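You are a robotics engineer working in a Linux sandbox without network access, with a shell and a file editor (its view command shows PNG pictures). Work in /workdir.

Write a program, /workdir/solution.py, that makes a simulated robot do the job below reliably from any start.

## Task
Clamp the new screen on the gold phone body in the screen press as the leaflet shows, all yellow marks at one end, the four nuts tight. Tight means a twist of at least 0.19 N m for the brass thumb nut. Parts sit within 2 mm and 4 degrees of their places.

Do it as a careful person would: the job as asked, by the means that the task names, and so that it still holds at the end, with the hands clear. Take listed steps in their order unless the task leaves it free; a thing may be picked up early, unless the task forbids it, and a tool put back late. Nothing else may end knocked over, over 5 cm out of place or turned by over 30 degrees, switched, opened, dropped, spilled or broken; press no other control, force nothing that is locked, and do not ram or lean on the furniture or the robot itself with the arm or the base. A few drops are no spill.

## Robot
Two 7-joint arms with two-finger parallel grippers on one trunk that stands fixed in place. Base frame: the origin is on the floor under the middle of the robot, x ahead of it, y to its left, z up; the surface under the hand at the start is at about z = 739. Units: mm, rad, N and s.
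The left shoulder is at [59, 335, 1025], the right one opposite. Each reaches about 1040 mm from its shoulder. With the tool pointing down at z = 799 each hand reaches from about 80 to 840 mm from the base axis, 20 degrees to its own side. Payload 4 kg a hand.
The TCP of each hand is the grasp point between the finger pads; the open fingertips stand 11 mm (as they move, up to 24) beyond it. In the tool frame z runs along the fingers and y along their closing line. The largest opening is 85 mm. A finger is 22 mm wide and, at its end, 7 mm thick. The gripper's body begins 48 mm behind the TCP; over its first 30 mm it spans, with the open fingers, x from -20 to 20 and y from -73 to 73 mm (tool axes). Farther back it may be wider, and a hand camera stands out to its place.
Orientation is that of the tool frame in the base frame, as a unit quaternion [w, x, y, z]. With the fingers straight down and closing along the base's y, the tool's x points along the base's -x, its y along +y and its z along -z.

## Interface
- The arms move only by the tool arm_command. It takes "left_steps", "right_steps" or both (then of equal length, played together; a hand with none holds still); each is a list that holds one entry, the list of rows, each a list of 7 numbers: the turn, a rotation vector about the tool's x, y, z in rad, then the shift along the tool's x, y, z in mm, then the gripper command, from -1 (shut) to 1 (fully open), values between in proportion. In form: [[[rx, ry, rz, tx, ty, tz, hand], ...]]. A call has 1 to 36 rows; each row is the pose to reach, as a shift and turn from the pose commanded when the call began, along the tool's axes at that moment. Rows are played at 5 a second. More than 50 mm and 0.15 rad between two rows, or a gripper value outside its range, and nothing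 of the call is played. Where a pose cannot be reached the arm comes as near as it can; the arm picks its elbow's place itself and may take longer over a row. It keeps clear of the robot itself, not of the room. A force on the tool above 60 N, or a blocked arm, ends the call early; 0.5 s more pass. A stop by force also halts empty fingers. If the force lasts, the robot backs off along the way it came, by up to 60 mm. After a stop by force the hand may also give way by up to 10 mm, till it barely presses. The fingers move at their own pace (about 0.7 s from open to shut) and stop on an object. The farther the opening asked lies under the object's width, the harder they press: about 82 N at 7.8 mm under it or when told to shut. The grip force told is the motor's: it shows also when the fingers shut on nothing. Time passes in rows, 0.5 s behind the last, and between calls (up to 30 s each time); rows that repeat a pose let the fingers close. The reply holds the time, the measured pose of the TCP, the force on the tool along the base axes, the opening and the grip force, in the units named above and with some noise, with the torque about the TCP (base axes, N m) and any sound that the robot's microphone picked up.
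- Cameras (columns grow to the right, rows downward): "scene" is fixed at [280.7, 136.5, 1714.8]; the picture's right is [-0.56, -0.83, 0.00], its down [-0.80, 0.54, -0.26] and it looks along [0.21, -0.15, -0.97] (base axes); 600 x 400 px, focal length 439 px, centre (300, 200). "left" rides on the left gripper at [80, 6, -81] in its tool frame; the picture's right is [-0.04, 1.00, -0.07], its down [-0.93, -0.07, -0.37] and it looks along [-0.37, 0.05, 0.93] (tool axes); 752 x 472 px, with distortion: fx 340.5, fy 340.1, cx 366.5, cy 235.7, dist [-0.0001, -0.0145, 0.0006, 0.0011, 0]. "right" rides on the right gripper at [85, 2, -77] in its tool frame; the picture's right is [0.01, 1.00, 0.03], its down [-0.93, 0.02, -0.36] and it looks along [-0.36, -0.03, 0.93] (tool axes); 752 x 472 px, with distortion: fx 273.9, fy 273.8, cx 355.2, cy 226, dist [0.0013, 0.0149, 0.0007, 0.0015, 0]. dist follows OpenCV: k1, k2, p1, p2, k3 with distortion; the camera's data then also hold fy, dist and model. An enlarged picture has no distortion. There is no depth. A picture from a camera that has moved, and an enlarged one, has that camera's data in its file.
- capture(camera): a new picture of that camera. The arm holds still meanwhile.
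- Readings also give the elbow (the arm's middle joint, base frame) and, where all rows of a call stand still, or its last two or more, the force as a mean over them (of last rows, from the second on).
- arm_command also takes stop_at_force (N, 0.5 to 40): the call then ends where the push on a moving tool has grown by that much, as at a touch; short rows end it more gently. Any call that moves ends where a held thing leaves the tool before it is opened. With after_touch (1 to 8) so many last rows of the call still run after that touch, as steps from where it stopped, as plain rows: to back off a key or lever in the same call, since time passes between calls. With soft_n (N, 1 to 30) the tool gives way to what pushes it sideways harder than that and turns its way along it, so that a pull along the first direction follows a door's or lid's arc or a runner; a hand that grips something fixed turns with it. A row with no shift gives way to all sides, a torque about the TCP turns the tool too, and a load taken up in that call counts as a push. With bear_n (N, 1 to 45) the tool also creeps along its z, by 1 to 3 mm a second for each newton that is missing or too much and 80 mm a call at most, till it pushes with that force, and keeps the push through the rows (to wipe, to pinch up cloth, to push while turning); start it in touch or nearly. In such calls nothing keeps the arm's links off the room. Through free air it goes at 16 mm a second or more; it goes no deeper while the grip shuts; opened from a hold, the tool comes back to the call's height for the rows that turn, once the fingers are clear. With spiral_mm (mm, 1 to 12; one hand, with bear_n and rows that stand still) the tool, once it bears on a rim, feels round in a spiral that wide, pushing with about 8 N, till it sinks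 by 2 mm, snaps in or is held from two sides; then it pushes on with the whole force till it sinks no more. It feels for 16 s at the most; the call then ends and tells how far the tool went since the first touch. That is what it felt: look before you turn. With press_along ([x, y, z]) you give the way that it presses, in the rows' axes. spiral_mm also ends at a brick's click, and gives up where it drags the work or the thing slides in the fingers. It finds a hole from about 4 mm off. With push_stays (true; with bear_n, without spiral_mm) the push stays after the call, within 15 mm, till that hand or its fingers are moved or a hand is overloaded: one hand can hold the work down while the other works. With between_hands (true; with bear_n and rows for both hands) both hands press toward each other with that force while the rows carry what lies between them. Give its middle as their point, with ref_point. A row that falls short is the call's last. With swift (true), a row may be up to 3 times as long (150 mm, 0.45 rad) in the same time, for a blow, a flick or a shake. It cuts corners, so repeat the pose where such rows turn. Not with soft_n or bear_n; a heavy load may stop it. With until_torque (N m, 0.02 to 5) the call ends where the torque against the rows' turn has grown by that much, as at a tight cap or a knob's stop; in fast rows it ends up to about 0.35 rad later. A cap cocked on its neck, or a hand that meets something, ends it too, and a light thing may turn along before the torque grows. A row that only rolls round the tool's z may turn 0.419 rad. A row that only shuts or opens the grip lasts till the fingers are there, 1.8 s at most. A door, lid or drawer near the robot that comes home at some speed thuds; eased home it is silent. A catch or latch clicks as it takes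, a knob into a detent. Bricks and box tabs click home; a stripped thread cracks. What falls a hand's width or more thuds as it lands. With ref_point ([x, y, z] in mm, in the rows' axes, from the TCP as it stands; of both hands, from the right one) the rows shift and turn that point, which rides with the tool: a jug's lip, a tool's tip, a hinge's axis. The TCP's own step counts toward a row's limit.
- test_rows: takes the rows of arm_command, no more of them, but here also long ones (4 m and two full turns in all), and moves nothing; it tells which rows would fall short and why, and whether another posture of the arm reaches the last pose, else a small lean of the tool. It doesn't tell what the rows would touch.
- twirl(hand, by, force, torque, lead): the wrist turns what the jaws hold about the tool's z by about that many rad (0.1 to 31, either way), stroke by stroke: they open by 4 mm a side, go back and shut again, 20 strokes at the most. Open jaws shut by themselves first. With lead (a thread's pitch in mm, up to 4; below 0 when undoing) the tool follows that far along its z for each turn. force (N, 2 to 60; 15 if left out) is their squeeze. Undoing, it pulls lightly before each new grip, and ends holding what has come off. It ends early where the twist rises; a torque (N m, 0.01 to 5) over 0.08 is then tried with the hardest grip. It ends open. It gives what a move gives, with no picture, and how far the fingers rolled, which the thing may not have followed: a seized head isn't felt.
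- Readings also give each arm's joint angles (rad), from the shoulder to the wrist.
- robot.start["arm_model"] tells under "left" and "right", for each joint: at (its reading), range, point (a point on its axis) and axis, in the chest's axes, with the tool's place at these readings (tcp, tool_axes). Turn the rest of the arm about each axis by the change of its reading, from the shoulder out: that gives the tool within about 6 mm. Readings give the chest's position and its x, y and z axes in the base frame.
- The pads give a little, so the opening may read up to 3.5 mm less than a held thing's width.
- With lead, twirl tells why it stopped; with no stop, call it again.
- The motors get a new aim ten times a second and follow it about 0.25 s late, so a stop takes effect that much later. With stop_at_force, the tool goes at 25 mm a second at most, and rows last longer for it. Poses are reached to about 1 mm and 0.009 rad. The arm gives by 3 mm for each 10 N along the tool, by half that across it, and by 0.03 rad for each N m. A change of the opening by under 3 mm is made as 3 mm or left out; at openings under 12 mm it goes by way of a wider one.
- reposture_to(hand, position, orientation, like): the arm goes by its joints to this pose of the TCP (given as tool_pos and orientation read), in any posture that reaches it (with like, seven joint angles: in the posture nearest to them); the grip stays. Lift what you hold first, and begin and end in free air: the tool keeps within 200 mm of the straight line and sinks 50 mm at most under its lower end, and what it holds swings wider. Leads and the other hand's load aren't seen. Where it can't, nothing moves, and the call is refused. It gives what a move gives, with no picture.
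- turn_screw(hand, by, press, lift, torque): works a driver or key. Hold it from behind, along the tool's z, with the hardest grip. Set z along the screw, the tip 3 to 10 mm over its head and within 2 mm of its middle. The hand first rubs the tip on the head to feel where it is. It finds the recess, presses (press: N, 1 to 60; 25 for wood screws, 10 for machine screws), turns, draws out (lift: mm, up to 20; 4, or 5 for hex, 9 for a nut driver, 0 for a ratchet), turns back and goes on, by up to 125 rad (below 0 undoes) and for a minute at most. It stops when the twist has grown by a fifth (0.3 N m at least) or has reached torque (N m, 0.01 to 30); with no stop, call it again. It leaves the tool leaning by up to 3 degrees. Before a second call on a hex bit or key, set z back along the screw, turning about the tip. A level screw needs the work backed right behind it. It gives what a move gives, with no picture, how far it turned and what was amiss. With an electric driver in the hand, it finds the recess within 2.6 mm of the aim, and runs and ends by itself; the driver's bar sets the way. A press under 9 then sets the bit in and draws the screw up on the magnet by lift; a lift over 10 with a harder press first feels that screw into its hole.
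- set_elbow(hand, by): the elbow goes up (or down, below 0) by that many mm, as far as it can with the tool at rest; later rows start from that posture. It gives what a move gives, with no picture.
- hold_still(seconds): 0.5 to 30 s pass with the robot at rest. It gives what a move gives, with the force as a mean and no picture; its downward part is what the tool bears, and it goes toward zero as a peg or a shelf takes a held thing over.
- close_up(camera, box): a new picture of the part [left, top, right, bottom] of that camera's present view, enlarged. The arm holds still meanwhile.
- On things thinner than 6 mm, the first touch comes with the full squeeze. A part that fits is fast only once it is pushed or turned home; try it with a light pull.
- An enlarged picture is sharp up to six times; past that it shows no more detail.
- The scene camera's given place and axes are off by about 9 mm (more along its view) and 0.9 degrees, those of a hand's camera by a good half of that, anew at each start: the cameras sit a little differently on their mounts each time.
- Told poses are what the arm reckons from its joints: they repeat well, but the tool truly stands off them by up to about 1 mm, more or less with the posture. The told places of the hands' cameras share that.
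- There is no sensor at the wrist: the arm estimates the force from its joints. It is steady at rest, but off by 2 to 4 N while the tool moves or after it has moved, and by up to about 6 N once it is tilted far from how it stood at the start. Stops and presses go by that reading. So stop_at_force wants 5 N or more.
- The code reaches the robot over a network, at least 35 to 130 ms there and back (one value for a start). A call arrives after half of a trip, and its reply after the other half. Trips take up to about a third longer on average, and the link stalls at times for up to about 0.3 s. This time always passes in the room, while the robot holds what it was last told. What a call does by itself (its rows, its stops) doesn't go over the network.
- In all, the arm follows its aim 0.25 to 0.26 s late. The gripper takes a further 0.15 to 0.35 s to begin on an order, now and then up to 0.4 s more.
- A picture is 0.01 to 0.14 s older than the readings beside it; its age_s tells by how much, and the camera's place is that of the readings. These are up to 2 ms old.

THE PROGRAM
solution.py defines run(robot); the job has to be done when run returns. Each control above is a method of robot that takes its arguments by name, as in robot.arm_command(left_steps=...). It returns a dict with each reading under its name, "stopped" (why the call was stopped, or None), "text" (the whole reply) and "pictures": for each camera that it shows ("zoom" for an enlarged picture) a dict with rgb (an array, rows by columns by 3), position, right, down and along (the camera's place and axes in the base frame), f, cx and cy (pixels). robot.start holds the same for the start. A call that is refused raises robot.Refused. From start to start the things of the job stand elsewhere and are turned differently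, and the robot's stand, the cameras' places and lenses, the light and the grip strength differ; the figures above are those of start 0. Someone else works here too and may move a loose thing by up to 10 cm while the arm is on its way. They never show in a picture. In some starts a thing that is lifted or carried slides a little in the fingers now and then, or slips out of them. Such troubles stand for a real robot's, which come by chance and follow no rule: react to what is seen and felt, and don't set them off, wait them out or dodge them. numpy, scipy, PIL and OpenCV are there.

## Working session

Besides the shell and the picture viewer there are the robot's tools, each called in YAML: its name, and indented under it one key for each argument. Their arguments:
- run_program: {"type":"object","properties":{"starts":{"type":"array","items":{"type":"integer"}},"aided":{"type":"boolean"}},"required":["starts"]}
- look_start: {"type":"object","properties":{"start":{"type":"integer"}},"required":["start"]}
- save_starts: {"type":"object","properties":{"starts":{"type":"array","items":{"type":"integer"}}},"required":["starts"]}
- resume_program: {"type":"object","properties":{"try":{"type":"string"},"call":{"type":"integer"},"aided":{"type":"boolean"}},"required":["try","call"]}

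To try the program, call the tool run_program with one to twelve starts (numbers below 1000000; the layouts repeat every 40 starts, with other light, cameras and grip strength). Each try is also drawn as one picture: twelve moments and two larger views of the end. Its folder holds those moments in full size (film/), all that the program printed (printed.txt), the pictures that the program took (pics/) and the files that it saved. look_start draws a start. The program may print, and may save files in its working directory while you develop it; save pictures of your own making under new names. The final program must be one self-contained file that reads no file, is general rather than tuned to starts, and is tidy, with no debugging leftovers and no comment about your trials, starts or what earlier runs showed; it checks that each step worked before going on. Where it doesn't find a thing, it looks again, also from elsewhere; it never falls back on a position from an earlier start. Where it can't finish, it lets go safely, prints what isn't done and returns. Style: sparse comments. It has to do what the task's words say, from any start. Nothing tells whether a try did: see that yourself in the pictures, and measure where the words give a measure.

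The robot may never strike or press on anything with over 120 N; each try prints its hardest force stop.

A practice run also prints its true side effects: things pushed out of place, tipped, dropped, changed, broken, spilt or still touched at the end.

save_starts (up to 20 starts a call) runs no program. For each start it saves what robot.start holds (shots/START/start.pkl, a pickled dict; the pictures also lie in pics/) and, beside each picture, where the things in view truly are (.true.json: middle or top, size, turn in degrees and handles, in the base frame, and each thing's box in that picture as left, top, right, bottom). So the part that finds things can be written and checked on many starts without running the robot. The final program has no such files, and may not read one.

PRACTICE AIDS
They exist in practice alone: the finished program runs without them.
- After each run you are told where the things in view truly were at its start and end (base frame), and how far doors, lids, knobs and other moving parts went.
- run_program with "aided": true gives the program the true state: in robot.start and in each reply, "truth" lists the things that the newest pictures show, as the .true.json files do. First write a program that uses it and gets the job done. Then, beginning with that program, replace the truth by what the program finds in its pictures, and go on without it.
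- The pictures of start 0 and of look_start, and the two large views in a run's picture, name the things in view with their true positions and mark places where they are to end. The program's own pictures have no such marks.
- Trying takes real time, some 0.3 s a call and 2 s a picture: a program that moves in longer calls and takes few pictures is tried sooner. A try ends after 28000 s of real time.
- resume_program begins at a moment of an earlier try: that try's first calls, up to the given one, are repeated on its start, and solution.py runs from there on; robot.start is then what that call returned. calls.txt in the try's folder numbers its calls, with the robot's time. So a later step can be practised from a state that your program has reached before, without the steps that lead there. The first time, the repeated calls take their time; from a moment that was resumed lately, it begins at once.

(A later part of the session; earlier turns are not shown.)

```bash
cd /workdir && ls && ls dev && wc -l dev/p*.py && cat dev/p1.py
```

```text
build.py
dev
mont.py
pics
runs
shots
solution.py
start0
summ.py
summ2.py
base0.py
cal0.pkl
corr.pkl
dev.py
drops.py
ds.py
dsl.py
ed.py
g1.py
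g2.py
g3.py
g4.py
g5.py
geo.py
geo0.pkl
geo1.pkl
geo2.pkl
lg.sh
mkresume.py
ov.py
p1.py
p2.py
p3.py
p4.py
p5.py
quick.py
rp.py
show.py
t1.py
t2.py
  304 dev/p1.py
  238 dev/p2.py
  173 dev/p3.py
  306 dev/p4.py
  490 dev/p5.py
 1511 total
"""Clamps the new screen on the phone body in the screen press.

Lengths are in mm and angles in degrees; poses are 4 x 4 matrices. The press
frame lies on the middle of its base plate, with the yellow mark at -x. A
part's frame lies on its top face, with x along its length.
"""
import functools
import itertools
from collections import Counter, namedtuple

import cv2
import numpy as np
from scipy.ndimage import gaussian_filter1d
from scipy.optimize import least_squares
from scipy.spatial.transform import Rotation


class Retry(Exception):
    """A step went wrong in a way that another attempt may mend."""


class GiveUp(Exception):
    """The job cannot be finished."""


# ---------------------------------------------------------------- geometry

def frame(shift=(0, 0, 0), turn=(0, 0, 0)):
    pose = np.eye(4)
    pose[:3, :3] = cv2.Rodrigues(np.radians(np.array(turn, float)))[0]
    pose[:3, 3] = shift
    return pose


def level(x, y, z, yaw=0):
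    return frame((x, y, z), (0, 0, yaw))


def raised(pose, by):
    return frame((0, 0, by)) @ pose


def inv(pose):
    return np.linalg.inv(pose)


def apply(pose, points):
    return np.asarray(points, float) @ pose[:3, :3].T + pose[:3, 3]


def turn_of(pose):
    return Rotation.from_matrix(pose[:3, :3]).as_rotvec(degrees=True)


def heading(pose):
    return np.degrees(np.arctan2(pose[1, 0] - pose[0, 1], pose[0, 0] + pose[1, 1]))


def slant(pose):
    return np.degrees(np.arccos(np.clip(pose[2, 2], -1, 1)))


def norm(vectors):
    return np.linalg.norm(vectors, axis=-1)


def unit(vectors):
    vectors = np.asarray(vectors, float)
    return vectors / np.maximum(norm(vectors), 1e-9)[..., None]


def prism(corners, bottom, top):
    """A convex solid as 18 half spaces, from an anticlockwise outline."""
    corners = np.array(corners, float)
    along = unit(np.roll(corners, -1, 0) - corners)
    out = np.c_[along[:, 1], -along[:, 0]]
    sides = np.c_[out, np.zeros(len(out)), -(out * corners).sum(1)]
    return np.resize(np.r_[sides, [[0, 0, 1, -top], [0, 0, -1, bottom]]], (18, 4))


def box(xs, ys, zs):
    (x0, x1), (y0, y1) = sorted(xs), sorted(ys)
    return prism([(x0, y0), (x1, y0), (x1, y1), (x0, y1)], *sorted(zs))


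def ring(count, radius=1.0):
    angles = (np.arange(count) + 0.5) * 2 * np.pi / count
    return radius * np.c_[np.cos(angles), np.sin(angles)]


def cylinder(x, y, radius, bottom, top):
    return prism(ring(16, radius) + (x, y), bottom, top)


def slab(a, b, radius, height):
    corners = ring(16, radius)
    return prism(corners + np.sign(corners) * (a - radius, b - radius), -height, 0)


def moved(solids, pose):
    return solids @ inv(pose)


NOTHING = np.zeros((0, 18, 4))


def beyond_faces(solids, points):
    return solids[..., :3] @ np.transpose(points) + solids[..., 3:]


def clearance(solids, points):
    return beyond_faces(solids, points).max(1).min()


def blocked(solids, points, eye, grow=0.0):
    """Which of the sight lines from the points to the eye cross a solid."""
    near = beyond_faces(solids, points) - grow
    change = beyond_faces(solids, [eye]) - grow - near
    change[np.abs(change) < 1e-9] = 1e-9
    crossing = -near / change
    enter = np.where(change < 0, crossing, 0).max(1, initial=0)
    leave = np.where(change > 0, crossing, 1).min(1, initial=1)
    return (enter < leave).any(0)


# ------------------------------------------------------------------ shapes

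# The way that the logarithm of a colour changes across an edge, going inward.
ANY, DARK = np.zeros(3), unit((-1, -1, -1))
RED, GREEN, BLUE = unit((2, -1, -1)), unit((-1, 2, -1)), unit((-1, 0, 1))
YELLOW, ORANGE = unit((1, 1, -2)), unit((1, 0, -1))

PIN = np.array([69.5, 24, 10.8])
STUD = np.array([32, 48, 43.6])
SHOULDER = 29.5
BASE_HEIGHT = 13
BOARD_THICKNESS = 5.7
RAIL_HEIGHT = 7.3
CORNERS = list(itertools.product((-1, 1), repeat=2))


def line(start, end, count, cue=ANY):
    """Edge samples: rows of point, direction and colour cue to the left."""
    start, end = np.array(start, float), np.array(end, float)
    share = 0.06 + 0.88 * (np.arange(count)[:, None] + 0.5) / count
    return np.c_[start + (end - start) * share, np.tile(np.r_[unit(end - start), cue], (count, 1))]


def rectangle(x0, x1, y0, y1, z, cue=ANY, cut=0, pitch=6):
    nx, ny = (max(2, round((size - 2 * cut) / pitch)) for size in (x1 - x0, y1 - y0))
    return np.r_[line((x0 + cut, y0, z), (x1 - cut, y0, z), nx, cue),
                 line((x1, y0 + cut, z), (x1, y1 - cut, z), ny + 2, cue),
                 line((x1 - cut, y1, z), (x0 + cut, y1, z), nx, cue),
                 line((x0, y1 - cut, z), (x0, y0 + cut, z), ny + 2, cue)]


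def circle(x, y, z, radius, count, cue=ANY):
    out = ring(count)
    return np.c_[out * radius + (x, y), np.full(count, z), -out[:, 1], out[:, 0],
                 np.zeros(count), np.tile(cue, (count, 1))]


def bore(x, radius, bottom, count):
    return np.r_[circle(x, 0, 0, radius, count, DARK), circle(x, 0, bottom, radius, count, -DARK)]


def rounded(a, b, radius, z):
    arcs = circle(0, 0, z, radius, 12)
    arcs[:, :2] += np.sign(arcs[:, :2]) * (a - radius, b - radius)
    return np.r_[rectangle(-a, a, -b, b, z, cut=radius), arcs]


def grid(xs, ys):
    return np.array(list(itertools.product(xs, ys)), float)


class Shape:
    """A thing's edges, upright rods, solids and coloured patches; a limp one has some give."""

    def __init__(self, scale, height, edges, solids, rods=(), tint=ANY, patches=(), give=0):
        def sunk(points, depth):
            return scale * np.c_[points, np.full(len(points), -depth)]

        self.height, self.tint, self.give = height * scale, tint, give
        self.edges = np.concatenate(edges) * np.r_[[scale] * 3, [1] * 6]
        self.solids = np.array(solids) * (1, 1, 1, scale)
        self.rods = np.array(rods) * scale
        self.patches = [(colour, sunk(points, tint.any() * height / 3)) for colour, points in patches]
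        self.core = np.concatenate([sunk(points, height / 2) for _, points in patches])

    def seen_from(self, eye):
        edges = [self.edges]
        for x, y, radius, bottom, top in self.rods:
            toward = eye[:2] - (x, y)
            cos = min(1, radius / norm(toward))
            toward = unit(toward)
            for side in (-1, 1):
                across = side * np.sqrt(1 - cos ** 2) * np.array([-toward[1], toward[0]])
                rim = (x, y) + radius * (cos * toward + across)
                edges.append(line((*rim, bottom), (*rim, top), 2 + int((top - bottom) / 6)))
        edges = np.concatenate(edges)
        edges = edges[~blocked(self.solids, edges[:, :3], eye, -0.25)]
        if self.tint.any():
            sight = edges[:, :3] - eye
            left = unit(np.cross(edges[:, 3:6], sight))
            filled = [blocked(self.solids, eye + 2 * (sight + side * left), eye) for side in (0.7, -0.7)]
            edges[:, 6:] += np.outer(filled[0] * 1.0 - filled[1], self.tint)
        return edges


def press_shape(scale):
    edges = [rectangle(-58, 58, -25, 25, 5.35, RED), rectangle(-58, 58, -25, 25, 0, RED),
             rectangle(-90.05, -80, -24, 24, 0, YELLOW, pitch=4)]
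    solids = [box((-58, 58), (-25, 25), (-1, 5.3)), box((-92, 92), (-62, 62), (-BASE_HEIGHT, 0))]
    rods = []
    for corner in CORNERS:
        x, y = STUD[:2] * corner
        edges += [circle(x, y, STUD[2], 1.95, 8), circle(x, y, SHOULDER, 5.05, 10)]
        rods += [(x, y, 5.95, 1, SHOULDER - 1), (x, y, 3, SHOULDER + 3, STUD[2] - 1.5)]
        solids += [cylinder(x, y, 5.95, 0, SHOULDER), cylinder(x, y, 3, 0, STUD[2])]
        x, y = PIN[:2] * corner
        rods.append((x, y, 2.5, 0, 6))
        solids.append(cylinder(x, y, 2.5, 0, PIN[2]))
    return Shape(scale, BASE_HEIGHT, edges, solids, rods,
                 patches=[("red", grid((-48, -24, 0, 24, 48), (-17, 0, 17))),
                          ("yellow", grid([-85], (-16, 0, 16))),
                          ("grey", grid((-70, 70), (-35, 0, 35)))])


def mould_shape(scale):
    end, inner, back, face, tip, foot, wall, top = 37.9, 29.6, -6.9, 7, 24.1, -19.9, 2.1, 4.1
    edges = [line((-end, back, z), (end, back, z), 12) for z in (0, foot)]
    edges += [line((-inner, face, z), (inner, face, z), 10) for z in (wall, foot)]
    solids = [box((-end, end), (back, face), (foot, 0)), box((-end, end), (3.6, face), (foot, 3))]
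    for side in (-1, 1):
        a, b = side * end, side * inner
        edges.append(bore(side * PIN[1], 2.98, foot, 14))
        edges += [line((a, back, z), (a, 3, z), 3) for z in (0, foot)]
        for z in (wall, foot):
            edges += [line((x, face, z), (x, tip, z), 4) for x in (a, b)]
            edges.append(line((a, tip, z), (b, tip, z), 3))
        edges += [line((side * x, face + 1.4, top), (side * x, 22.7, top), 3) for x in (31, 36.45)]
        edges.append(line((side * 31, 22.7, top), (side * 36.45, 22.7, top), 2))
        edges += [line((x, y, foot), (x, y, -1), 4) for x, y in ((a, back), (a, tip), (b, tip))]
        solids += [box((a, b), (3.6, tip), (foot, wall)),
                   box((side * 31, side * 36.45), (4.5, 22.7), (0, top))]
    green = np.r_[grid((-33, -14, 0, 14, 33), (-3, 3)), grid((-34, 34), (11, 16, 21))]
    return Shape(scale, -foot, edges, solids, tint=GREEN, patches=[("green", green)])


def body_shape(scale):
    edges = [rounded(61.9, 29, 9.1, 0), rounded(61.9, 29, 9.1, -6.05),
             rectangle(-57.9, -45.7, -20, 20, -0.1, YELLOW),
             rectangle(-30, 48, -25, 5, -0.8, DARK), rectangle(-44, 48, 8, 25, -1.1, DARK),
             rectangle(49.8, 57, -22, 22, -0.8, DARK)]
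    solids = [slab(61.9, 29, 9.1, 6) @ frame((0, 0, 1.4))]
    return Shape(scale, 7.4, edges, solids,
                 patches=[("yellow", grid([-52], (-14, -7, 0, 7, 14))),
                          ("grey", grid((-20, -10, 30, 40), (-18, -2))),
                          ("light", grid([-37], (-19, -14, -9, 0)))])


def screen_shape(scale):
    edges = [rounded(61.9, 29, 9.1, 0), rounded(61.9, 29, 9.1, -2.7),
             rectangle(-48, 48.2, -25.55, 25.55, 0, DARK), rectangle(-60, -49.9, -18, 18, 0, YELLOW)]
    return Shape(scale, 2.8, edges, [slab(61.9, 29, 9.1, 2.8)],
                 patches=[("yellow", grid([-55], (-12, -6, 0, 6, 12))),
                          ("dark", grid((-40, -34, 0, 38), (-16, 0, 16))),
                          ("light", grid([55], (-18, -10, 10, 18)))])


def foam_shape(scale):
    edges = [rounded(61.3, 28.4, 8.3, z) for z in (0, -5)]
    return Shape(scale, 5, edges, [slab(61.3, 28.4, 8.3, 5)], tint=ORANGE, give=2.5,
                 patches=[("orange", grid((-54, -27, 0, 27, 54), (-22, 0, 22)))])


def plate_shape(scale):
    edges = [rounded(61.2, 28.25, 8.2, z) for z in (-0.2, -7.7)]
    return Shape(scale, 8, edges, [slab(61.2, 28.25, 8.2, 7.7) @ frame((0, 0, 0.2))],
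                 patches=[("black", grid((-53, -37, -18, 0, 18, 37, 53), (-19, 0, 19))),
                          ("plain", grid((-52, -44, -36, -18, 0, 18, 36, 44, 52), (-16, -6, 6, 16)))])


def bar_shape(scale):
    edges = [rectangle(-58.9, 58.9, -9.85, 9.85, z) for z in (-0.1, -7.9)]
    edges += [bore(side * STUD[1], 3.75, -8, 14) for side in (-1, 1)]
    edges += [line((58.9 * i, 9.85 * j, -8), (58.9 * i, 9.85 * j, 0), 2) for i, j in CORNERS]
    return Shape(scale, 8, edges, [box((-58.9, 58.9), (-9.85, 9.85), (-7.9, -0.1))], tint=BLUE,
                 patches=[("blue", grid((-55, -38, -19, 0, 19, 38, 55), (-6, 0, 6)))])


def nut_shape(scale):
    edges = [circle(0, 0, z, 12.8, 50) for z in (0, -10)]
    edges += [circle(0, 0, -14, 6.65, 24), bore(0, 3.32, -14, 24)]
    rods = [(0, 0, 12.87, -10, 0), (0, 0, 6.65, -14, -10)]
    return Shape(scale, 14, edges, [cylinder(*rod) for rod in rods], rods, YELLOW,
                 patches=[("yellow", ring(10, 8.5))])


SHAPES = dict(mould=mould_shape, body=body_shape, screen=screen_shape, foam=foam_shape,
              plate=plate_shape, bar=bar_shape, nut=nut_shape)
```

```bash
cd /workdir && cat dev/p2.py
```

```text
# ------------------------------------------------------------------ vision

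def camera_pose(picture):
    pose = frame(picture["position"])
    u, _, vt = np.linalg.svd(np.c_[picture["right"], picture["down"], picture["along"]])
    pose[:3, :3] = u @ vt
    return pose


class View:
    """An undistorted picture from a hand's camera."""

    def __init__(self, picture, hand):
        rgb = np.ascontiguousarray(picture["rgb"], np.uint8)
        self.focal = picture["f"]
        self.centre = np.array([picture["cx"], picture["cy"]]) - 0.5
        if "dist" in picture:
            ideal = np.array([[self.focal, 0, self.centre[0]], [0, self.focal, self.centre[1]], [0, 0, 1]])
            lens = ideal.copy()
            lens[1, 1] = picture["fy"]
            rgb = cv2.undistort(rgb, lens, np.array(picture["dist"], float), None, ideal)
        self.rgb = cv2.GaussianBlur(rgb.astype(np.float32), (0, 0), 0.7)
        self.grain = max(0.4, np.median(norm(self.rgb[::4, 2::4] - self.rgb[::4, :-2:4])) / 2)
        self.told = camera_pose(picture)
        self.hand = hand
        self.fingers = hand.solids()

    @property
    def pose(self):
        return self.told @ self.hand.camera_fix

    def pixels(self, points):
        """Pixels of points given in the camera's frame."""
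        return points[..., :2] / np.maximum(points[..., 2:], 1) * self.focal + self.centre

    def shows(self, pixels, margin=4):
        size = np.array(self.rgb.shape[1::-1])
        return np.minimum(pixels, size - 1 - pixels).min(-1) > margin

    def colours(self, pixels):
        return cv2.remap(self.rgb, pixels.astype(np.float32), None, cv2.INTER_LINEAR,
                         borderMode=cv2.BORDER_REPLICATE)


def match_edges(view, shape, pose, reach, others):
    """Rows of a model point, the plane of sight of the edge found near it, weight and pixel size."""
    camera = view.pose
    to_camera = inv(camera) @ pose
    edges = shape.seen_from(inv(to_camera)[:3, 3])
    hidden = blocked(np.r_[view.fingers, others], apply(pose, edges[:, :3]), camera[:3, 3], -0.4)
    edges = edges[~hidden & view.shows(view.pixels(apply(to_camera, edges[:, :3])), 8)]
    if len(edges) < 8:
        return np.zeros((0, 9))
    points, cues = apply(to_camera, edges[:, :3]), edges[:, 6:]
    across = unit(np.cross(edges[:, 3:6] @ to_camera[:3, :3].T, points)[:, :2])
    along = np.c_[-across[:, 1], across[:, 0]]
    pixels, pixel_size = view.pixels(points), points[:, 2] / view.focal
    span = np.maximum(reach / pixel_size, 2)
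    count = int(np.clip(span.max() / 0.7, 6, 40))
    steps = np.arange(-count - 2, count + 3) / count
    track = pixels[:, None] + across[:, None] * np.outer(span, steps)[..., None]
    spread = np.maximum(1, span / 8)[:, None, None] * along[:, None]
    profile = np.mean([view.colours(track + k * spread) for k in range(-2, 3)], axis=0)
    coarse = reach > 1.6
    if coarse:
        profile = gaussian_filter1d(profile, count / 14, axis=1)
    slope = (profile[:, 2:] - profile[:, :-2]) * (count / span / 2)[:, None, None]
    contrast = norm(slope)
    relative = slope / (profile[:, 1:-1] + 10)
    agreement = (relative * cues[:, None]).sum(-1)
    cued = cues.any(1)[:, None]
    if coarse:
        strength = np.where(cued, np.maximum(agreement, 0), norm(relative))
    else:
        strength = contrast
    before, middle, after = strength[:, :-2], strength[:, 1:-1], strength[:, 2:]
    peaks = (middle > before) & (middle >= after) & (agreement >= -0.3 * norm(relative))[:, 1:-1]
    merit = peaks * np.where(cued & coarse, middle, np.sqrt(middle)) * np.exp(-steps[2:-2] ** 2)
    best = np.arange(len(edges)), merit.argmax(1)
    curve = np.minimum(before[best] - 2 * middle[best] + after[best], -1e-9)
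    offset = steps[2:-2][best[1]] + np.clip((before[best] - after[best]) / curve, -1, 1) / (2 * count)
    seen = contrast[:, 1:-1][best]
    weight = (merit[best] > 0) * seen ** 2 / (seen ** 2 + (1.5 * view.grain) ** 2)
    if coarse and cued.any():
        weight *= np.where(cued[:, 0], 1, 0.1)
    found = (pixels + across * (offset * span)[:, None] - view.centre) / view.focal
    normals = unit(np.c_[across, -(across * found).sum(1)]) @ camera[:3, :3].T
    return np.c_[edges[:, :3], normals, -normals @ camera[:3, 3], weight, pixel_size]


Fit = namedtuple("Fit", "pose support")
WIDE, NEAR, FINE = (9, 6, 4, 2.5, 1.5, 1), (4, 2.5, 1.5, 1, 0.8), (1.5, 1, 0.8)


def strongest(fits):
    return max(fits, key=lambda fit: fit.support)


def fit_pose(views, shape, guess, slack, reaches=NEAR, others=NOTHING):
    """Moves a shape onto its edges; slack is the doubt about the guess along and about its axes."""
    pose, support = guess, 0
    prior = np.diag(1 / np.array(slack, float) ** 2)
    for reach in np.maximum(reaches, shape.give):
        rows = np.concatenate([match_edges(view, shape, pose, reach, others) for view in views])
        if len(rows) < 20:
            return Fit(guess, 0)
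        points, planes, weight, pixel_size = rows[:, :3], rows[:, 3:7], rows[:, 7], rows[:, 8]
        noise = np.maximum(reach / 4, pixel_size / 2)
        for _ in range(4):
            local = planes @ pose
            miss = (local[:, :3] * points).sum(1) + local[:, 3]
            slopes = np.c_[local[:, :3], np.radians(np.cross(points, local[:, :3]))]
            weighted = slopes.T * (weight / (noise ** 2 + miss ** 2) / 2)
            drift = inv(guess) @ pose
            step = np.linalg.solve(weighted @ slopes + prior,
                                   -weighted @ miss - prior @ np.r_[drift[:3, 3], turn_of(drift)])
            pose = pose @ frame(step[:3], step[3:])
        support = np.mean((np.abs(miss) < np.maximum(0.45 * reach, 0.8 * pixel_size)) & (weight > 0.5))
    return Fit(pose, support)


def best_fit(view, shape, guesses, slack, others, reaches=NEAR):
    """The fit from the first guess, unless a wider search gives a clearly better one."""
    first = fit_pose([view], shape, guesses[0], slack, reaches, others)
    rival = strongest(fit_pose([view], shape, guess, slack, NEAR, others) for guess in guesses)
    return rival if rival.support > first.support + 0.08 else first


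def ramp(values, zero, one):
    return np.clip((values - zero) / (one - zero), 0, 1)


def tones(rgb):
    """Red over green, green over blue, and brightness, all as logarithms."""
    return np.log(rgb + 6) @ np.array([[1, 0, 1 / 3], [-1, 1, 1 / 3], [0, -1, 1 / 3]])


def white_point(rgb):
    warm, sunny, light = tones(rgb[::6, ::6].reshape(-1, 3)).T
    return np.array([np.median(warm), np.median(sunny), np.percentile(light, 70)])


def colour_maps(rgb, white):
    warm, sunny, light = np.moveaxis(tones(rgb) - white, 2, 0)
    grey = ramp(np.hypot(warm, sunny), 0.35, 0.15)
    local = light - cv2.blur(light, (25, 25))
    yellow = ramp(sunny, 0.25, 0.5) * ramp(warm, 0.52, 0.38) * ramp(warm, -0.2, 0)
    return dict(grey=grey, black=grey * ramp(light, 0, -0.4),
                light=ramp(local, -0.1, 0.15), dark=ramp(local, 0.3, 0.05),
                yellow=cv2.dilate(yellow, np.ones((3, 3))), red=ramp(warm, 0.2, 0.4),
                orange=ramp(warm, 0.28, 0.42) * ramp(sunny, 0.3, 0.55),
                green=ramp(warm, -0.15, -0.35) * ramp(sunny, 0.1, 0.25),
                blue=ramp(warm, -0.1, -0.3) * ramp(sunny, -0.05, -0.2))


def colour_share(view, shape, pose, others):
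    """How much of a shape's main patch of colour is seen where the pose puts it."""
    colour, points = shape.patches[0]
    points = apply(pose, points)
    pixels = view.pixels(apply(inv(view.pose), points))
    seen = view.shows(pixels) & ~blocked(np.r_[view.fingers, others], points, view.pose[:3, 3])
    rgb = view.colours(pixels[None])
    return colour_maps(rgb, view.hand.white)[colour][0, seen].sum() / max(seen.sum(), 1)


class TopView:
    """A picture laid flat on a level plane, as maps of colours and of edge directions."""
    CELL, DIRECTIONS, BORDER = 1.5, 12, 80

    def __init__(self, view, plane, half_size, ignored=NOTHING):
        eye = view.pose[:3, 3]
        self.plane, self.eye = plane, apply(inv(plane), eye)
        self.xs, self.ys = (np.arange(-half, half, self.CELL) for half in half_size)
        x, y = np.meshgrid(self.xs, self.ys)
        points = apply(plane, np.dstack([x, y, 0 * x]))
        pixels = view.pixels(apply(inv(view.pose), points))
        sparse = points[2::5, 2::5]
        hidden = blocked(np.r_[view.fingers, ignored], 2 * sparse.reshape(-1, 3) - eye, eye, 2)
        hidden = cv2.resize(hidden.reshape(sparse.shape[:2]).astype(np.float32), x.shape[::-1]) > 0
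        seen = view.shows(pixels) & ~hidden
        rgb = view.colours(pixels)
        maps = {**colour_maps(rgb, view.hand.white), **self.edge_maps(np.log(rgb + 6))}
        self.maps = {key: np.pad(np.where(seen, values, 0.3).astype(np.float32), self.BORDER)
                     for key, values in maps.items()}

    def edge_maps(self, logs):
        dx, dy = (cv2.Sobel(logs, cv2.CV_32F, *order) / 8 for order in ((1, 0), (0, 1)))
        cos, sin = (dx * dx - dy * dy).sum(2), (2 * dx * dy).sum(2)
        power = np.hypot(cos, sin) + 1e-12
        strength = power / (power + max(0.03 ** 2, 9 * np.median(power)))
        maps = dict(plain=ramp(cv2.dilate(np.sqrt(power), np.ones((5, 5))), 0.2, 0.08))
        for index in range(self.DIRECTIONS):
            angle = 2 * np.pi * index / self.DIRECTIONS
            aligned = strength * ramp(-(cos * np.cos(angle) + sin * np.sin(angle)) / power, 0.7, 0.95)
            maps[index] = cv2.GaussianBlur(cv2.dilate(aligned, np.ones((3, 3))), (0, 0), 0.8)
        return maps

    def mean_at(self, keys, offsets):
        total = np.zeros((len(self.ys), len(self.xs)), np.float32)
        cells = np.clip(np.round(offsets / self.CELL).astype(int) + self.BORDER, 0, 2 * self.BORDER)
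        for key, (x, y) in zip(keys, cells.tolist()):
            total += self.maps[key][y:y + len(self.ys), x:x + len(self.xs)]
        return total / len(offsets)

    def scores(self, shape, edges, pose):
        """How well the shape matches at each shift from a pose in the plane's frame."""
        def flat(points):
            sight = apply(pose, points) - self.eye
            return self.eye[:2] - sight[:, :2] * self.eye[2] / sight[:, 2:]

        spots = flat(edges[:, :3])
        dx, dy = (flat(edges[:, :3] + edges[:, 3:6]) - spots).T
        keys = np.round(np.arctan2(dy, dx) / np.pi * self.DIRECTIONS).astype(int) % self.DIRECTIONS
        scores = self.mean_at(keys.tolist(), spots)
        for colour, points in shape.patches:
            scores *= self.mean_at(itertools.repeat(colour), flat(points))
        return scores

    def find_level(self, shape, yaws, count):
        """The best places for a shape whose top lies in the plane, as Fits."""
        edges = shape.edges[np.abs(shape.edges[:, 2]) < 2.4][::2]
        best, best_yaw = np.zeros((2, len(self.ys), len(self.xs)), np.float32)
        for yaw in yaws:
            scores = self.scores(shape, edges, level(0, 0, 0, yaw))
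            best_yaw[scores > best] = yaw
            best = np.maximum(best, scores)
        for _ in range(count):
            _, score, _, (x, y) = cv2.minMaxLoc(best)
            if score > 0.15:
                yield Fit(self.plane @ level(self.xs[x], self.ys[y], 0, best_yaw[y, x]), score)
            cv2.circle(best, (x, y), 12, 0, -1)

    def find_tumbled(self, shape, attitude):
        """The best place for a shape in that attitude with its middle in the plane, as a Fit."""
        pose, edges = attitude @ frame((0, 0, shape.height / 2)), shape.edges[::2]
        edges = edges[~blocked(shape.solids, edges[:, :3], apply(inv(pose), self.eye), -0.25)]
        _, score, _, (x, y) = cv2.minMaxLoc(self.scores(shape, edges, pose))
        return Fit(self.plane @ level(self.xs[x], self.ys[y], 0) @ pose, score)
```

```bash
cd /workdir && cat dev/p3.py dev/p4.py
```

```text
# ------------------------------------------------------------------- hands

DOWN = frame(turn=(0, 180, 0))
UPPER_ARM, FOREARM, WRIST = 420.8, 314.4, 309.5
STRETCH = 726
WIDEST = 85
PAD = 11


def pointing_down(yaw, tilt=0):
    """At yaw 0 the camera is on the side of -x; a tilt about the closing line lowers it."""
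    return frame(turn=(0, 0, yaw)) @ frame(turn=(0, -tilt, 0)) @ DOWN


def fingertip(opening):
    return np.sqrt(57.15 ** 2 - (opening / 2 - 5.4) ** 2) - 32.55


def hand_boxes(opening):
    """Extents along the tool's axes: three boxes for each finger, then body, camera and wrist."""
    tip, boxes = fingertip(opening), []
    for side in (-1, 1):
        for half, thickness, zs in ((PAD, 7, (tip - 38, tip)), (7.5, 13.5, (tip - 45, tip - 6)),
                                    (18, 31, (-60, tip - 41))):
            boxes.append(((-half, half), (side * opening / 2, side * (opening / 2 + thickness)), zs))
    return boxes + [((-20, 20), (-45, 45), (-77, -47)), ((-52, 58), (-40, 40), (-130, -77)),
                    ((58, 110), (-22, 22), (-115, -76)), ((-50, 50), (-50, 50), (-200, -150))]


@functools.lru_cache(maxsize=None)
def hand_points(opening):
    points = []
    for index, extents in enumerate(hand_boxes(opening)):
        pitch = 4 if index < 6 else 14
        for axis, (low, high) in enumerate(extents):
            spans = list(extents)
            spans[axis] = np.linspace(low, high, 2 + int(abs(high - low) / pitch))
            points += itertools.product(*spans)
    return np.unique(points, axis=0)


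class Hand:
    def __init__(self, robot, side):
        self.robot, self.side = robot, side
        self.sign = 1 if side == "left" else -1
        start = robot.start
        self.shoulder = np.add(start["chest position"], start["arm_model"][side]["point"][1])
        self.read(start)
        self.aim, self.grip = self.pose, min(self.opening, WIDEST)
        self.mount = inv(self.pose) @ camera_pose(start["pictures"][side])
        self.camera_fix = np.eye(4)
        self.first_view = View(start["pictures"][side], self)
        self.white = white_point(self.first_view.rgb)
        self.press = None
        self.part = self.grasp = self.hold = None
        self.parked = False

    def read(self, reply):
        def reading(name):
            return np.array(reply[f"{self.side}_{name}"], float)

        self.pose = frame(reading("tool_pos"))
        self.pose[:3, :3] = Rotation.from_quat(np.roll(reading("orientation"), -1)).as_matrix()
        self.opening, self.force, self.torque = map(reading, ("opening", "ft_force", "ft_torque"))
        self.roll = 180 - np.degrees(reading("joint angles")[6])

    def pinches(self):
        return self.opening > self.grip + 2

    def posture(self, pose):
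        """The arm's stretch, the wrist's bend and the last joint's roll, with the elbow up."""
        wrist = apply(pose, (0, 0, -WRIST)) - self.shoulder
        stretch, out = norm(wrist), unit(wrist)
        ahead = min((UPPER_ARM ** 2 - FOREARM ** 2 + stretch ** 2) / (2 * stretch), UPPER_ARM)
        elbow = ahead * out + np.sqrt(UPPER_ARM ** 2 - ahead ** 2) * unit((0, 0, 1) - out[2] * out)
        x, y, z = unit(elbow - wrist) @ pose[:3, :3]
        return stretch, np.degrees(np.arccos(-z)), self.sign * np.degrees(np.arctan2(y, x)) % 360

    def strain(self, pose):
        stretch, bend, roll = self.posture(pose)
        if stretch > STRETCH or not 18 < bend < 108 or abs(roll - 180) > 160:
            return np.inf
        return max(0, stretch - 695) / 20 + max(0, abs(roll - 180) - 135) / 20

    def reaches(self, pose):
        return self.strain(pose) < np.inf

    def drawn_in(self, pose, stretch):
        wrist = apply(pose, (0, 0, -WRIST)) - self.shoulder
        return frame(unit(wrist * (1, 1, 0)) * min(0, stretch - norm(wrist))) @ pose

    def route(self, start, goal):
        """An eased row of poses within reach that turns the way round which the wrist allows."""
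        yaws = [heading(pose @ DOWN) for pose in (start, goal)]
        leans = [turn_of(level(0, 0, 0, -yaw) @ pose @ DOWN) for yaw, pose in zip(yaws, (start, goal))]
        stretches, _, rolls = zip(self.posture(start), self.posture(goal))
        rolled = self.sign * (rolls[1] - (self.roll if start is self.aim else rolls[0]))
        spin = (yaws[1] - yaws[0] + 180) % 360 - 180
        shift, swing = goal[:3, 3] - start[:3, 3], leans[1] - leans[0]
        if abs(spin) > 8 or norm(shift[:2]) > 40:
            spin += 360 * round((rolled - spin) / 360)
        rows = max(norm(shift) / 45, (abs(spin) + norm(swing)) / 7.8, norm(swing) / 5.5)
        for count in itertools.count(max(0, int(np.ceil(rows - 1.4)))):
            pace = np.r_[0.5, np.ones(count), 0.6, 0.25, 0.05]
            poses = [level(*start[:3, 3] + share * shift, yaws[0] + share * spin)
                     @ frame(turn=leans[0] + share * swing) @ DOWN for share in np.cumsum(pace) / pace.sum()]
            poses = [self.drawn_in(pose, max(STRETCH - 3, *stretches)) for pose in poses]
            if norm(np.diff([start, *poses], axis=0)[:, :3, 3]).max() < 48:
                return poses

    def follow(self, poses, **options):
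        """Plays the poses and tells why the arm did not get to the last, if it did not."""
        for first in range(0, len(poses), 22):
            chunk, rows = poses[first:first + 22], [np.zeros(7)]
            for pose in chunk:
                step = inv(self.aim) @ pose
                turn = np.radians(turn_of(step))
                if norm(turn - rows[-1][:3]) > np.pi:
                    turn -= 2 * np.pi * unit(turn)
                rows.append(np.r_[turn, step[:3, 3], 2 * self.grip / WIDEST - 1])
            reply = self.robot.arm_command(**{f"{self.side}_steps": [np.array(rows[1:]).tolist()]}, **options)
            self.read(reply)
            error = inv(chunk[-1]) @ self.pose
            trouble = reply["stopped"] or ("out of reach" if "as far as the arm can" in reply["text"] else None)
            log(2, "  move", self.side, len(chunk), "err", self.pose[:3, 3] - chunk[-1][:3, 3], turn_of(error), "F", self.force, "open", self.opening, "T", self.torque[2], "roll %.0f/%.0f" % (self.roll, self.posture(self.pose)[2]), extra(reply))  # DEV
            if trouble or "bear_n" in options:
                self.aim = self.pose
                return trouble
            self.aim = chunk[-1]
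            if norm(self.force) < 6:
                self.aim = self.aim @ frame(0.3 * error[:3, 3], 0.3 * turn_of(error))
        return None

    def move(self, goal):
        trouble = self.follow(self.route(self.aim, goal))
        if trouble:
            raise Retry(f"the {self.side} hand was stopped: {trouble}")

    def feel(self, goals, pace, force):
        """Goes slowly through the goals and tells whether it was stopped on the way."""
        poses = [self.aim]
        for goal in goals:
            start, step = poses[-1], inv(poses[-1]) @ goal
            count = 1 + int(max(norm(step[:3, 3]) / pace, norm(turn_of(step)) / 3))
            poses += [start @ frame(share * step[:3, 3], share * turn_of(step))
                      for share in np.arange(1, count + 1) / count]
        return self.follow(poses[1:], stop_at_force=force)

        self.grip = np.clip(opening, 0, WIDEST)
        self.follow([self.aim])

    def solids(self):
        return moved(np.array([box(*extents) for extents in hand_boxes(self.opening)[:6]]), self.pose)

    def look(self, points=None):
        """A new view, enlarged round the points if they leave room for that."""
        whole = self.first_view
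        size = np.array(whole.rgb.shape[1::-1])
        zoom = 1
        if points is not None:
            pixels = whole.pixels(apply(inv(self.pose @ self.mount @ self.camera_fix), points))
            low, high = pixels.min(0), pixels.max(0)
            zoom = min(4, *size / (high - low + 1))
        if zoom < 1.25:
            picture = self.robot.capture(camera=self.side)["pictures"][self.side]
        else:
            corner = np.clip((low + high - size / zoom) / 2, 0, size - size / zoom)
            window = np.r_[corner, corner + size / zoom].astype(int).tolist()
            picture = self.robot.close_up(camera=self.side, box=window)["pictures"]["zoom"]
        return View(picture, self)


# ------------------------------------------------------------------- bench

# Where the parts go, in the leaflet's order: kind, x, y, z, yaw, and how far
# above that seat a part first meets the press. A nut's seat is the stud's tip.
Seat = namedtuple("Seat", "kind x y z yaw entry")
SEATS = [Seat("mould", -PIN[0], 0, 19.9, -90, 11), Seat("mould", PIN[0], 0, 19.9, 90, 11),
         Seat("body", 0, 0, 12.8, 0, 19), Seat("screen", 0, 0, 15.6, 0, 12),
         Seat("foam", 0, 0, 20.6, 0, 22), Seat("plate", 0, 0, 28.7, 0, 5),
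         *(Seat("bar", x * STUD[0], 0, 37.5, 90, 14) for x in (-1, 1)),
         *(Seat("nut", x * STUD[0], y * STUD[1], 56.2, 0, 3) for x, y in CORNERS[::-1])]
PERIOD = dict(mould=360, body=360, screen=360, foam=180, plate=180, bar=180, nut=30)
LEAFLET = np.resize(np.array([0, -1, 0.65, 162]) / np.hypot(1, 0.65), (18, 4))


def attitudes(kind):
    """The ways in which a part may lie after a fall, in groups that differ little."""
    step, pitches, rolls = 4, range(-32, 33, 8), range(-48, 49, 12)
    if kind == "bar":
        rolls = range(0, 180, 15)
    elif kind == "mould":
        step, pitches, rolls = 6, (-90, -36, -18, 0, 18, 36, 90), range(0, 360, 18)
    elif kind == "nut":
        step, pitches, rolls = 15, [0], range(0, 181, 15)
    for first, pitch, roll in itertools.product(range(0, 180 if PERIOD[kind] == 180 else 360, 90), pitches, rolls):
        leaning = frame(turn=(0, pitch, 0)) @ frame(turn=(roll, 0, 0))
        yield [level(0, 0, 0, yaw) @ leaning for yaw in range(first, first + 90, step)]


class Part:
    def __init__(self, kind, shape, pose):
        """Of the poses that look alike, it takes the most upright, and for a nut one with a level x."""
        if PERIOD[kind] == 180 and pose[2, 2] < 0:
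            pose = pose @ frame((0, 0, -shape.height), (180, 0, 0))
        if kind == "nut" and slant(pose) > 10:
            pose = pose @ level(0, 0, 0, np.degrees(np.arctan2(-pose[2, 0], pose[2, 1])))
        self.kind, self.shape, self.pose = kind, shape, pose
        self.seat = None

    def solids(self):
        return moved(self.shape.solids, self.pose)

    def outline(self):
        return apply(self.pose, self.shape.edges[:, :3])

    def surroundings(self, margin):
        points = self.shape.edges[:, :3]
        bounds = zip(points.min(0) - (margin, margin, 0), points.max(0) + (margin, margin, 0))
        return apply(self.pose, list(itertools.product(*bounds)))


class Bench:
    """What is known of the press and the parts, and how the hands get to see them."""

    def __init__(self, robot):
        self.hands = [Hand(robot, side) for side in ("left", "right")]
        self.press = level(600, 0, 758, -90)
        self.parts = []
        self.resize(1)

    def resize(self, scale):
        self.scale = scale
        self.press_shape = press_shape(scale)
        self.shapes = {kind: shape(scale) for kind, shape in SHAPES.items()}
        self.board = -BASE_HEIGHT * scale
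        self.table = self.board - BOARD_THICKNESS

    def solids(self, but=()):
        parts = [part.solids() for part in self.parts if part not in but]
        return np.concatenate([moved(self.press_shape.solids, self.press), *parts])

    def obstacles(self, but=()):
        room = [LEAFLET, box((-365, 365), (-72, 130), (-99, self.board - 1)),
                box((-999, 999), (-999, 999), (-99, self.table - 1))]
        return np.r_[self.solids(but), moved(np.array(room), self.press)]

    def lifted(self, pose, extra=0):
        """The tool's pose, raised till the fingertips pass over everything."""
        tips = pose[2, 3] - np.abs(pose[2, :3]) @ (PAD, 40, 22)
        return raised(pose, max(0, self.press[2, 3] + 64 * self.scale + extra - tips))

    def nearest_hand(self, point):
        return min(self.hands, key=lambda hand: norm(point - hand.shoulder))

    def park(self, hand):
        if not hand.parked:
            spot = (360, self.press[1, 3] + hand.sign * 370, self.press[2, 3] + 230)
            poses = [frame(spot) @ pointing_down(yaw) for yaw in range(0, 360, 15)]
            roll = np.clip(hand.roll, 60, 300)
            self.go(hand, min(poses, key=lambda pose: abs(hand.posture(pose)[2] - roll)))
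            hand.parked = True

    def go(self, hand, goal):
        above = self.lifted(hand.aim)
        if above[2, 3] > hand.aim[2, 3] + 4:
            hand.move(above)
        hand.move(goal)

    def travel(self, hand, goal):
        for other in self.hands:
            if other is not hand:
                self.park(other)
        hand.parked = False
        self.go(hand, goal)

    def viewpoint(self, hand, point, distance, roll, tilt):
        """A pose that shows the point, leaning toward the shoulder as far as the reach needs."""
        bearing = np.degrees(np.arctan2(*(point - hand.shoulder)[1::-1]))
        obstacles = self.obstacles()
        for back, lean in itertools.product((0, 30, 60), range(0, 50, 4)):
            sight = hand.mount[:3, 3] + (distance + back) * unit((-1, 0, 2.8))
            pose = (level(*point, bearing) @ frame(turn=(0, -lean, 0))
                    @ pointing_down(hand.sign * roll, tilt) @ frame(-sight))
            if hand.reaches(pose) and clearance(obstacles, apply(pose, hand_points(WIDEST))) > 25:
                return pose
        return None

    def visit(self, hand, point, distance, roll, tilt):
        pose = self.viewpoint(hand, point, distance, roll, tilt)
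        if pose is None:
            return False
        hand.grip = WIDEST
        try:
            self.travel(hand, pose)
        except Retry as trouble:
            print(trouble)
            return False
        return True

    def spot_press(self, view):
        fits = [Fit(None, 0)]
        for height in (-22, 0, 22):
            top = TopView(view, level(610, 0, self.press[2, 3] + height, -90), (260, 200))
            for place in top.find_level(self.press_shape, range(0, 360, 4), 1):
                if place.support > 0.25:
                    fits.append(fit_pose([view], self.press_shape, place.pose, (10, 10, 20, 1, 1, 5), WIDE))
                    log(1, "spot", place.support, fits[-1].support, fits[-1].pose[:3, 3], heading(fits[-1].pose))  # DEV
        return strongest(fits)

    def find_press(self):
        def views():
            yield from (hand.first_view for hand in self.hands)
            for x, hand in itertools.product((620, 520, 700), self.hands[::-1]):
                if self.visit(hand, np.array([x, 60 * hand.sign, self.press[2, 3]]), 380, 40, 0):
                    yield hand.look()

        for view in views():
            pose, support = self.spot_press(view)
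            if support > 0.65:
                eye = view.pose[:3, 3]
                self.resize((eye[2] - self.press[2, 3]) / (eye[2] - pose[2, 3]))
                self.press = level(*eye + self.scale * (pose[:3, 3] - eye), heading(pose))
                return
        raise GiveUp("the press was not found")

    def calibrate(self, hand):
        """Finds the press, its size and the true seat of the hand's camera from several sides."""
        sightings, guess = [], self.press
        doubt = np.array([5, 5, 5, 0.6, 0.6, 0.6, 20, 20, 8, 0.1, 0.1, 5, 0.1])

        def misses(x):
            fix, press = frame(x[:3], x[3:6]), guess @ frame(x[6:9], x[9:12])
            result = [x / doubt]
            for told, points, planes, weight in sightings:
                local = planes @ inv(told @ fix) @ press
                result.append(weight * ((local[:, :3] * points).sum(1) + local[:, 3] / (1 + x[12])))
            return np.concatenate(result)

        x = np.r_[np.zeros(12), self.scale - 1]
        for stand in ((300, 40, -15), (175, 45, 12), (175, 110, -12), (175, 175, -38), (185, 240, -5),
                      (250, 300, -30), (200, 270, -20), (220, 200, -25), (200, 80, 0), (180, 45, -30)):
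            if len(sightings) == 6 or not self.visit(hand, apply(self.press, (0, 0, 10)), *stand):
                continue
            view = hand.look(apply(self.press, [(100 * i, 70 * j, z) for i, j in CORNERS for z in (0, 30)]))
            pose, support = fit_pose([view], self.press_shape, self.press, (8, 8, 15, 2, 2, 3), WIDE)
            log(1, "calib", hand.side, stand, support, pose[:3, 3] - self.press[:3, 3])  # DEV
            if support < 0.7:
                pose, support = self.spot_press(view)
            if support < 0.6:
                continue
            rows = match_edges(view, self.press_shape, pose, 1, NOTHING)
            sightings.append((view.told, rows[:, :3] / self.scale, rows[:, 3:7] @ view.pose, np.sqrt(rows[:, 7]) / 0.25))
            x = least_squares(misses, x, loss="soft_l1", x_scale=doubt, ftol=1e-5).x
            hand.camera_fix = frame(x[:3], x[3:6])
            hand.press = self.press = guess @ frame(x[6:9], x[9:12])
            self.resize(1 + x[12])
        log(1, "calibrated", hand.side, x[:6], self.press[:3, 3], turn_of(self.press), "scale %.4f" % self.scale, "res", np.median(np.abs(misses(x))) * 0.25)  # DEV
        if len(sightings) < 4:
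            raise GiveUp("the press could not be measured")

    def missing(self):
        return Counter(seat.kind for seat in SEATS) - Counter(part.kind for part in self.parts)

    def vacant(self, part):
        return clearance(self.solids(), apply(part.pose, part.shape.core)) > 0.7

    def twins(self, kind):
        return np.concatenate([NOTHING, *(part.solids() for part in self.parts if part.kind == kind)])

    def candidates(self, views, kind, x, y, lift):
        """Pairs of merit and part, for parts that lie level at about that height over the board."""
        shape = self.shapes[kind]
        plane = self.press @ level(x, y, self.board + shape.height + lift)
        yaws, count = ([0], 5) if kind == "nut" else (range(0, PERIOD[kind], 4), 3)
        for view in views:
            for pose, score in TopView(view, plane, (215, 130), self.twins(kind)).find_level(shape, yaws, count):
                support = 0.5
                if score > 0.6:
                    pose, support = fit_pose(views, shape, pose, (5, 5, 6, 0.3, 0.3, 5))
                log(2, "  cand", kind, self.where(pose), "%.2f %.2f" % (score, support))  # DEV
                yield score * max(support, 0.5), Part(kind, shape, pose)

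    def search(self, x, y, lifts):
        """Looks for the missing parts round a point of the press frame, and returns all candidates."""
        hand = self.nearest_hand(apply(self.press, (3 * x, y, 0)))
        roll = 45 if hand.roll < 180 else 310
        views = [hand.look() for side in (-45, 45)
                 if self.visit(hand, apply(self.press, (x - side * hand.sign, y, 0)), 310, roll, -10)]
        found = [each for kind, lift in itertools.product(self.missing(), lifts)
                 for each in self.candidates(views, kind, x, y, lift)]
        for merit, part in sorted(found, key=lambda each: -each[0]):
            if merit > 0.6 and self.missing()[part.kind] and self.vacant(part):
                self.parts.append(part)
                log(1, "found", part.kind, self.where(part.pose), "%.2f" % merit, truth(part))  # DEV
        return found

    def tumbled_guesses(self, views, kind, spot):
        """Rough poses of a part that lies anyhow round a spot on the board."""
        lifts = (10, 26, 42) if norm((spot - self.press)[:2, 3]) < 170 else (10,)
        for view, lift in itertools.product(views[::2], lifts):
            top = TopView(view, raised(spot, lift), (110, 110), self.twins(kind))
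            places = [strongest(top.find_tumbled(self.shapes[kind], attitude) for attitude in group)
                      for group in attitudes(kind)]
            yield [pose for pose, score in sorted(places, key=lambda fit: -fit.support)[:40] if score > 0.3]

    def inspect(self, suspect):
        """Looks from three sides for a part near the suspected pose, however it lies."""
        kind, shape, others = suspect.kind, suspect.shape, self.solids()
        spot = self.press @ level(*apply(inv(self.press), suspect.pose[:3, 3])[:2], self.board)
        region = apply(spot, np.c_[ring(8, 125), np.zeros(8)])
        hand = self.nearest_hand(spot[:3, 3])
        rolls = (45, 45, 125) if hand.roll < 180 else (310, 310, 230)
        views = [hand.look(region) for roll, tilt in zip(rolls, (-20, 15, 10))
                 if self.visit(hand, spot[:3, 3], 240, roll, tilt)]
        if len(views) < 2:
            return
        most, best = 0.6 if kind == "foam" else 0.7, None
        for guesses in itertools.chain([[suspect.pose]], self.tumbled_guesses(views, kind, spot)):
            for guess in guesses:
                pose, support = fit_pose(views, shape, guess, (6, 6, 6, 10, 10, 10), WIDE[1:], others)
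                share = np.mean([colour_share(view, shape, pose, others) for view in views])
                merit, part = support * min(1, share / 0.7), Part(kind, shape, pose)
                log(3, "  try", kind, self.where(guess), self.where(pose), "%.2f %.2f" % (support, share), self.vacant(part))  # DEV
                if merit > most and self.vacant(part):
                    most, best = merit, part
            if most > 0.9:
                break
        log(1, "inspect", kind, self.where(suspect.pose), len(views), "%.2f" % most, *([self.where(best.pose), truth(best)] if best else []))  # DEV
        if best:
            self.parts.append(best)

    def survey(self, *hints):
        """Searches the bench, first round the hints, and takes a closer look at doubtful finds."""
        spots = [apply(inv(self.press), point)[:2] for point in hints]
        found, inspected = [], []
        for x, y in [*spots, (0, 20), (-240, 0), (240, 0), (-150, -150), (150, -150)]:
            if self.missing():
                found += self.search(x, y, (2, 16, 30))
        for _, part in sorted(found, key=lambda each: -each[0]):
            fresh = all(each.kind != part.kind or norm((each.pose - part.pose)[:2, 3]) > 70 for each in inspected)
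            if fresh and self.missing()[part.kind] and len(inspected) < 6:
                inspected.append(part)
                self.inspect(part)

    def find_again(self, part):
        self.parts.remove(part)
        self.inspect(part)
        self.survey(part.pose[:3, 3])

    def on_press(self, part):
        return all(np.abs(apply(inv(self.press), part.pose[:3, 3])[:2]) < (100, 70))

    def loose(self, kind):
        return [part for part in self.parts if part.kind == kind and not part.seat]

    def free_places(self, part, attitude):
        """Places for the part on the table in front of the board."""
        points, others = part.shape.edges[::4, :3], self.solids([part])
        height = self.table - apply(attitude, points)[:, 2].min()
        places = [level(x, -145, height, yaw) @ attitude
                  for x in (-160, -80, 0, 80, 160) for yaw in range(0, 360, 45)]
        return [place for place in places if clearance(others, apply(self.press @ place, points)) > 30]

    def landmarks(self):
        return apply(self.press, [(50 * i, 58 * j, z) for i, j in CORNERS for z in (10, 46)])

    def press_in(self, view):
        """The press as this view shows it, which cancels the errors of the arm's posture."""
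        others = np.concatenate([part.solids() for part in self.parts])
        known = view.hand.press
        pose, support = fit_pose([view], self.press_shape, known, (1, 1, 0.3, 0.05, 0.05, 0.2), NEAR[1:], others)
        log(2, "  press", "%.2f" % support, (inv(known) @ pose)[:3, 3], turn_of(inv(known) @ pose))  # DEV
        return pose if support > 0.6 and norm((pose - known)[:3, 3]) < 2.5 else known

    def where(self, pose):  # DEV
        p = inv(self.press) @ pose  # DEV
        return "(%.1f %.1f %.1f y%.1f s%.1f)" % (*p[:3, 3], heading(p), slant(p))  # DEV
```

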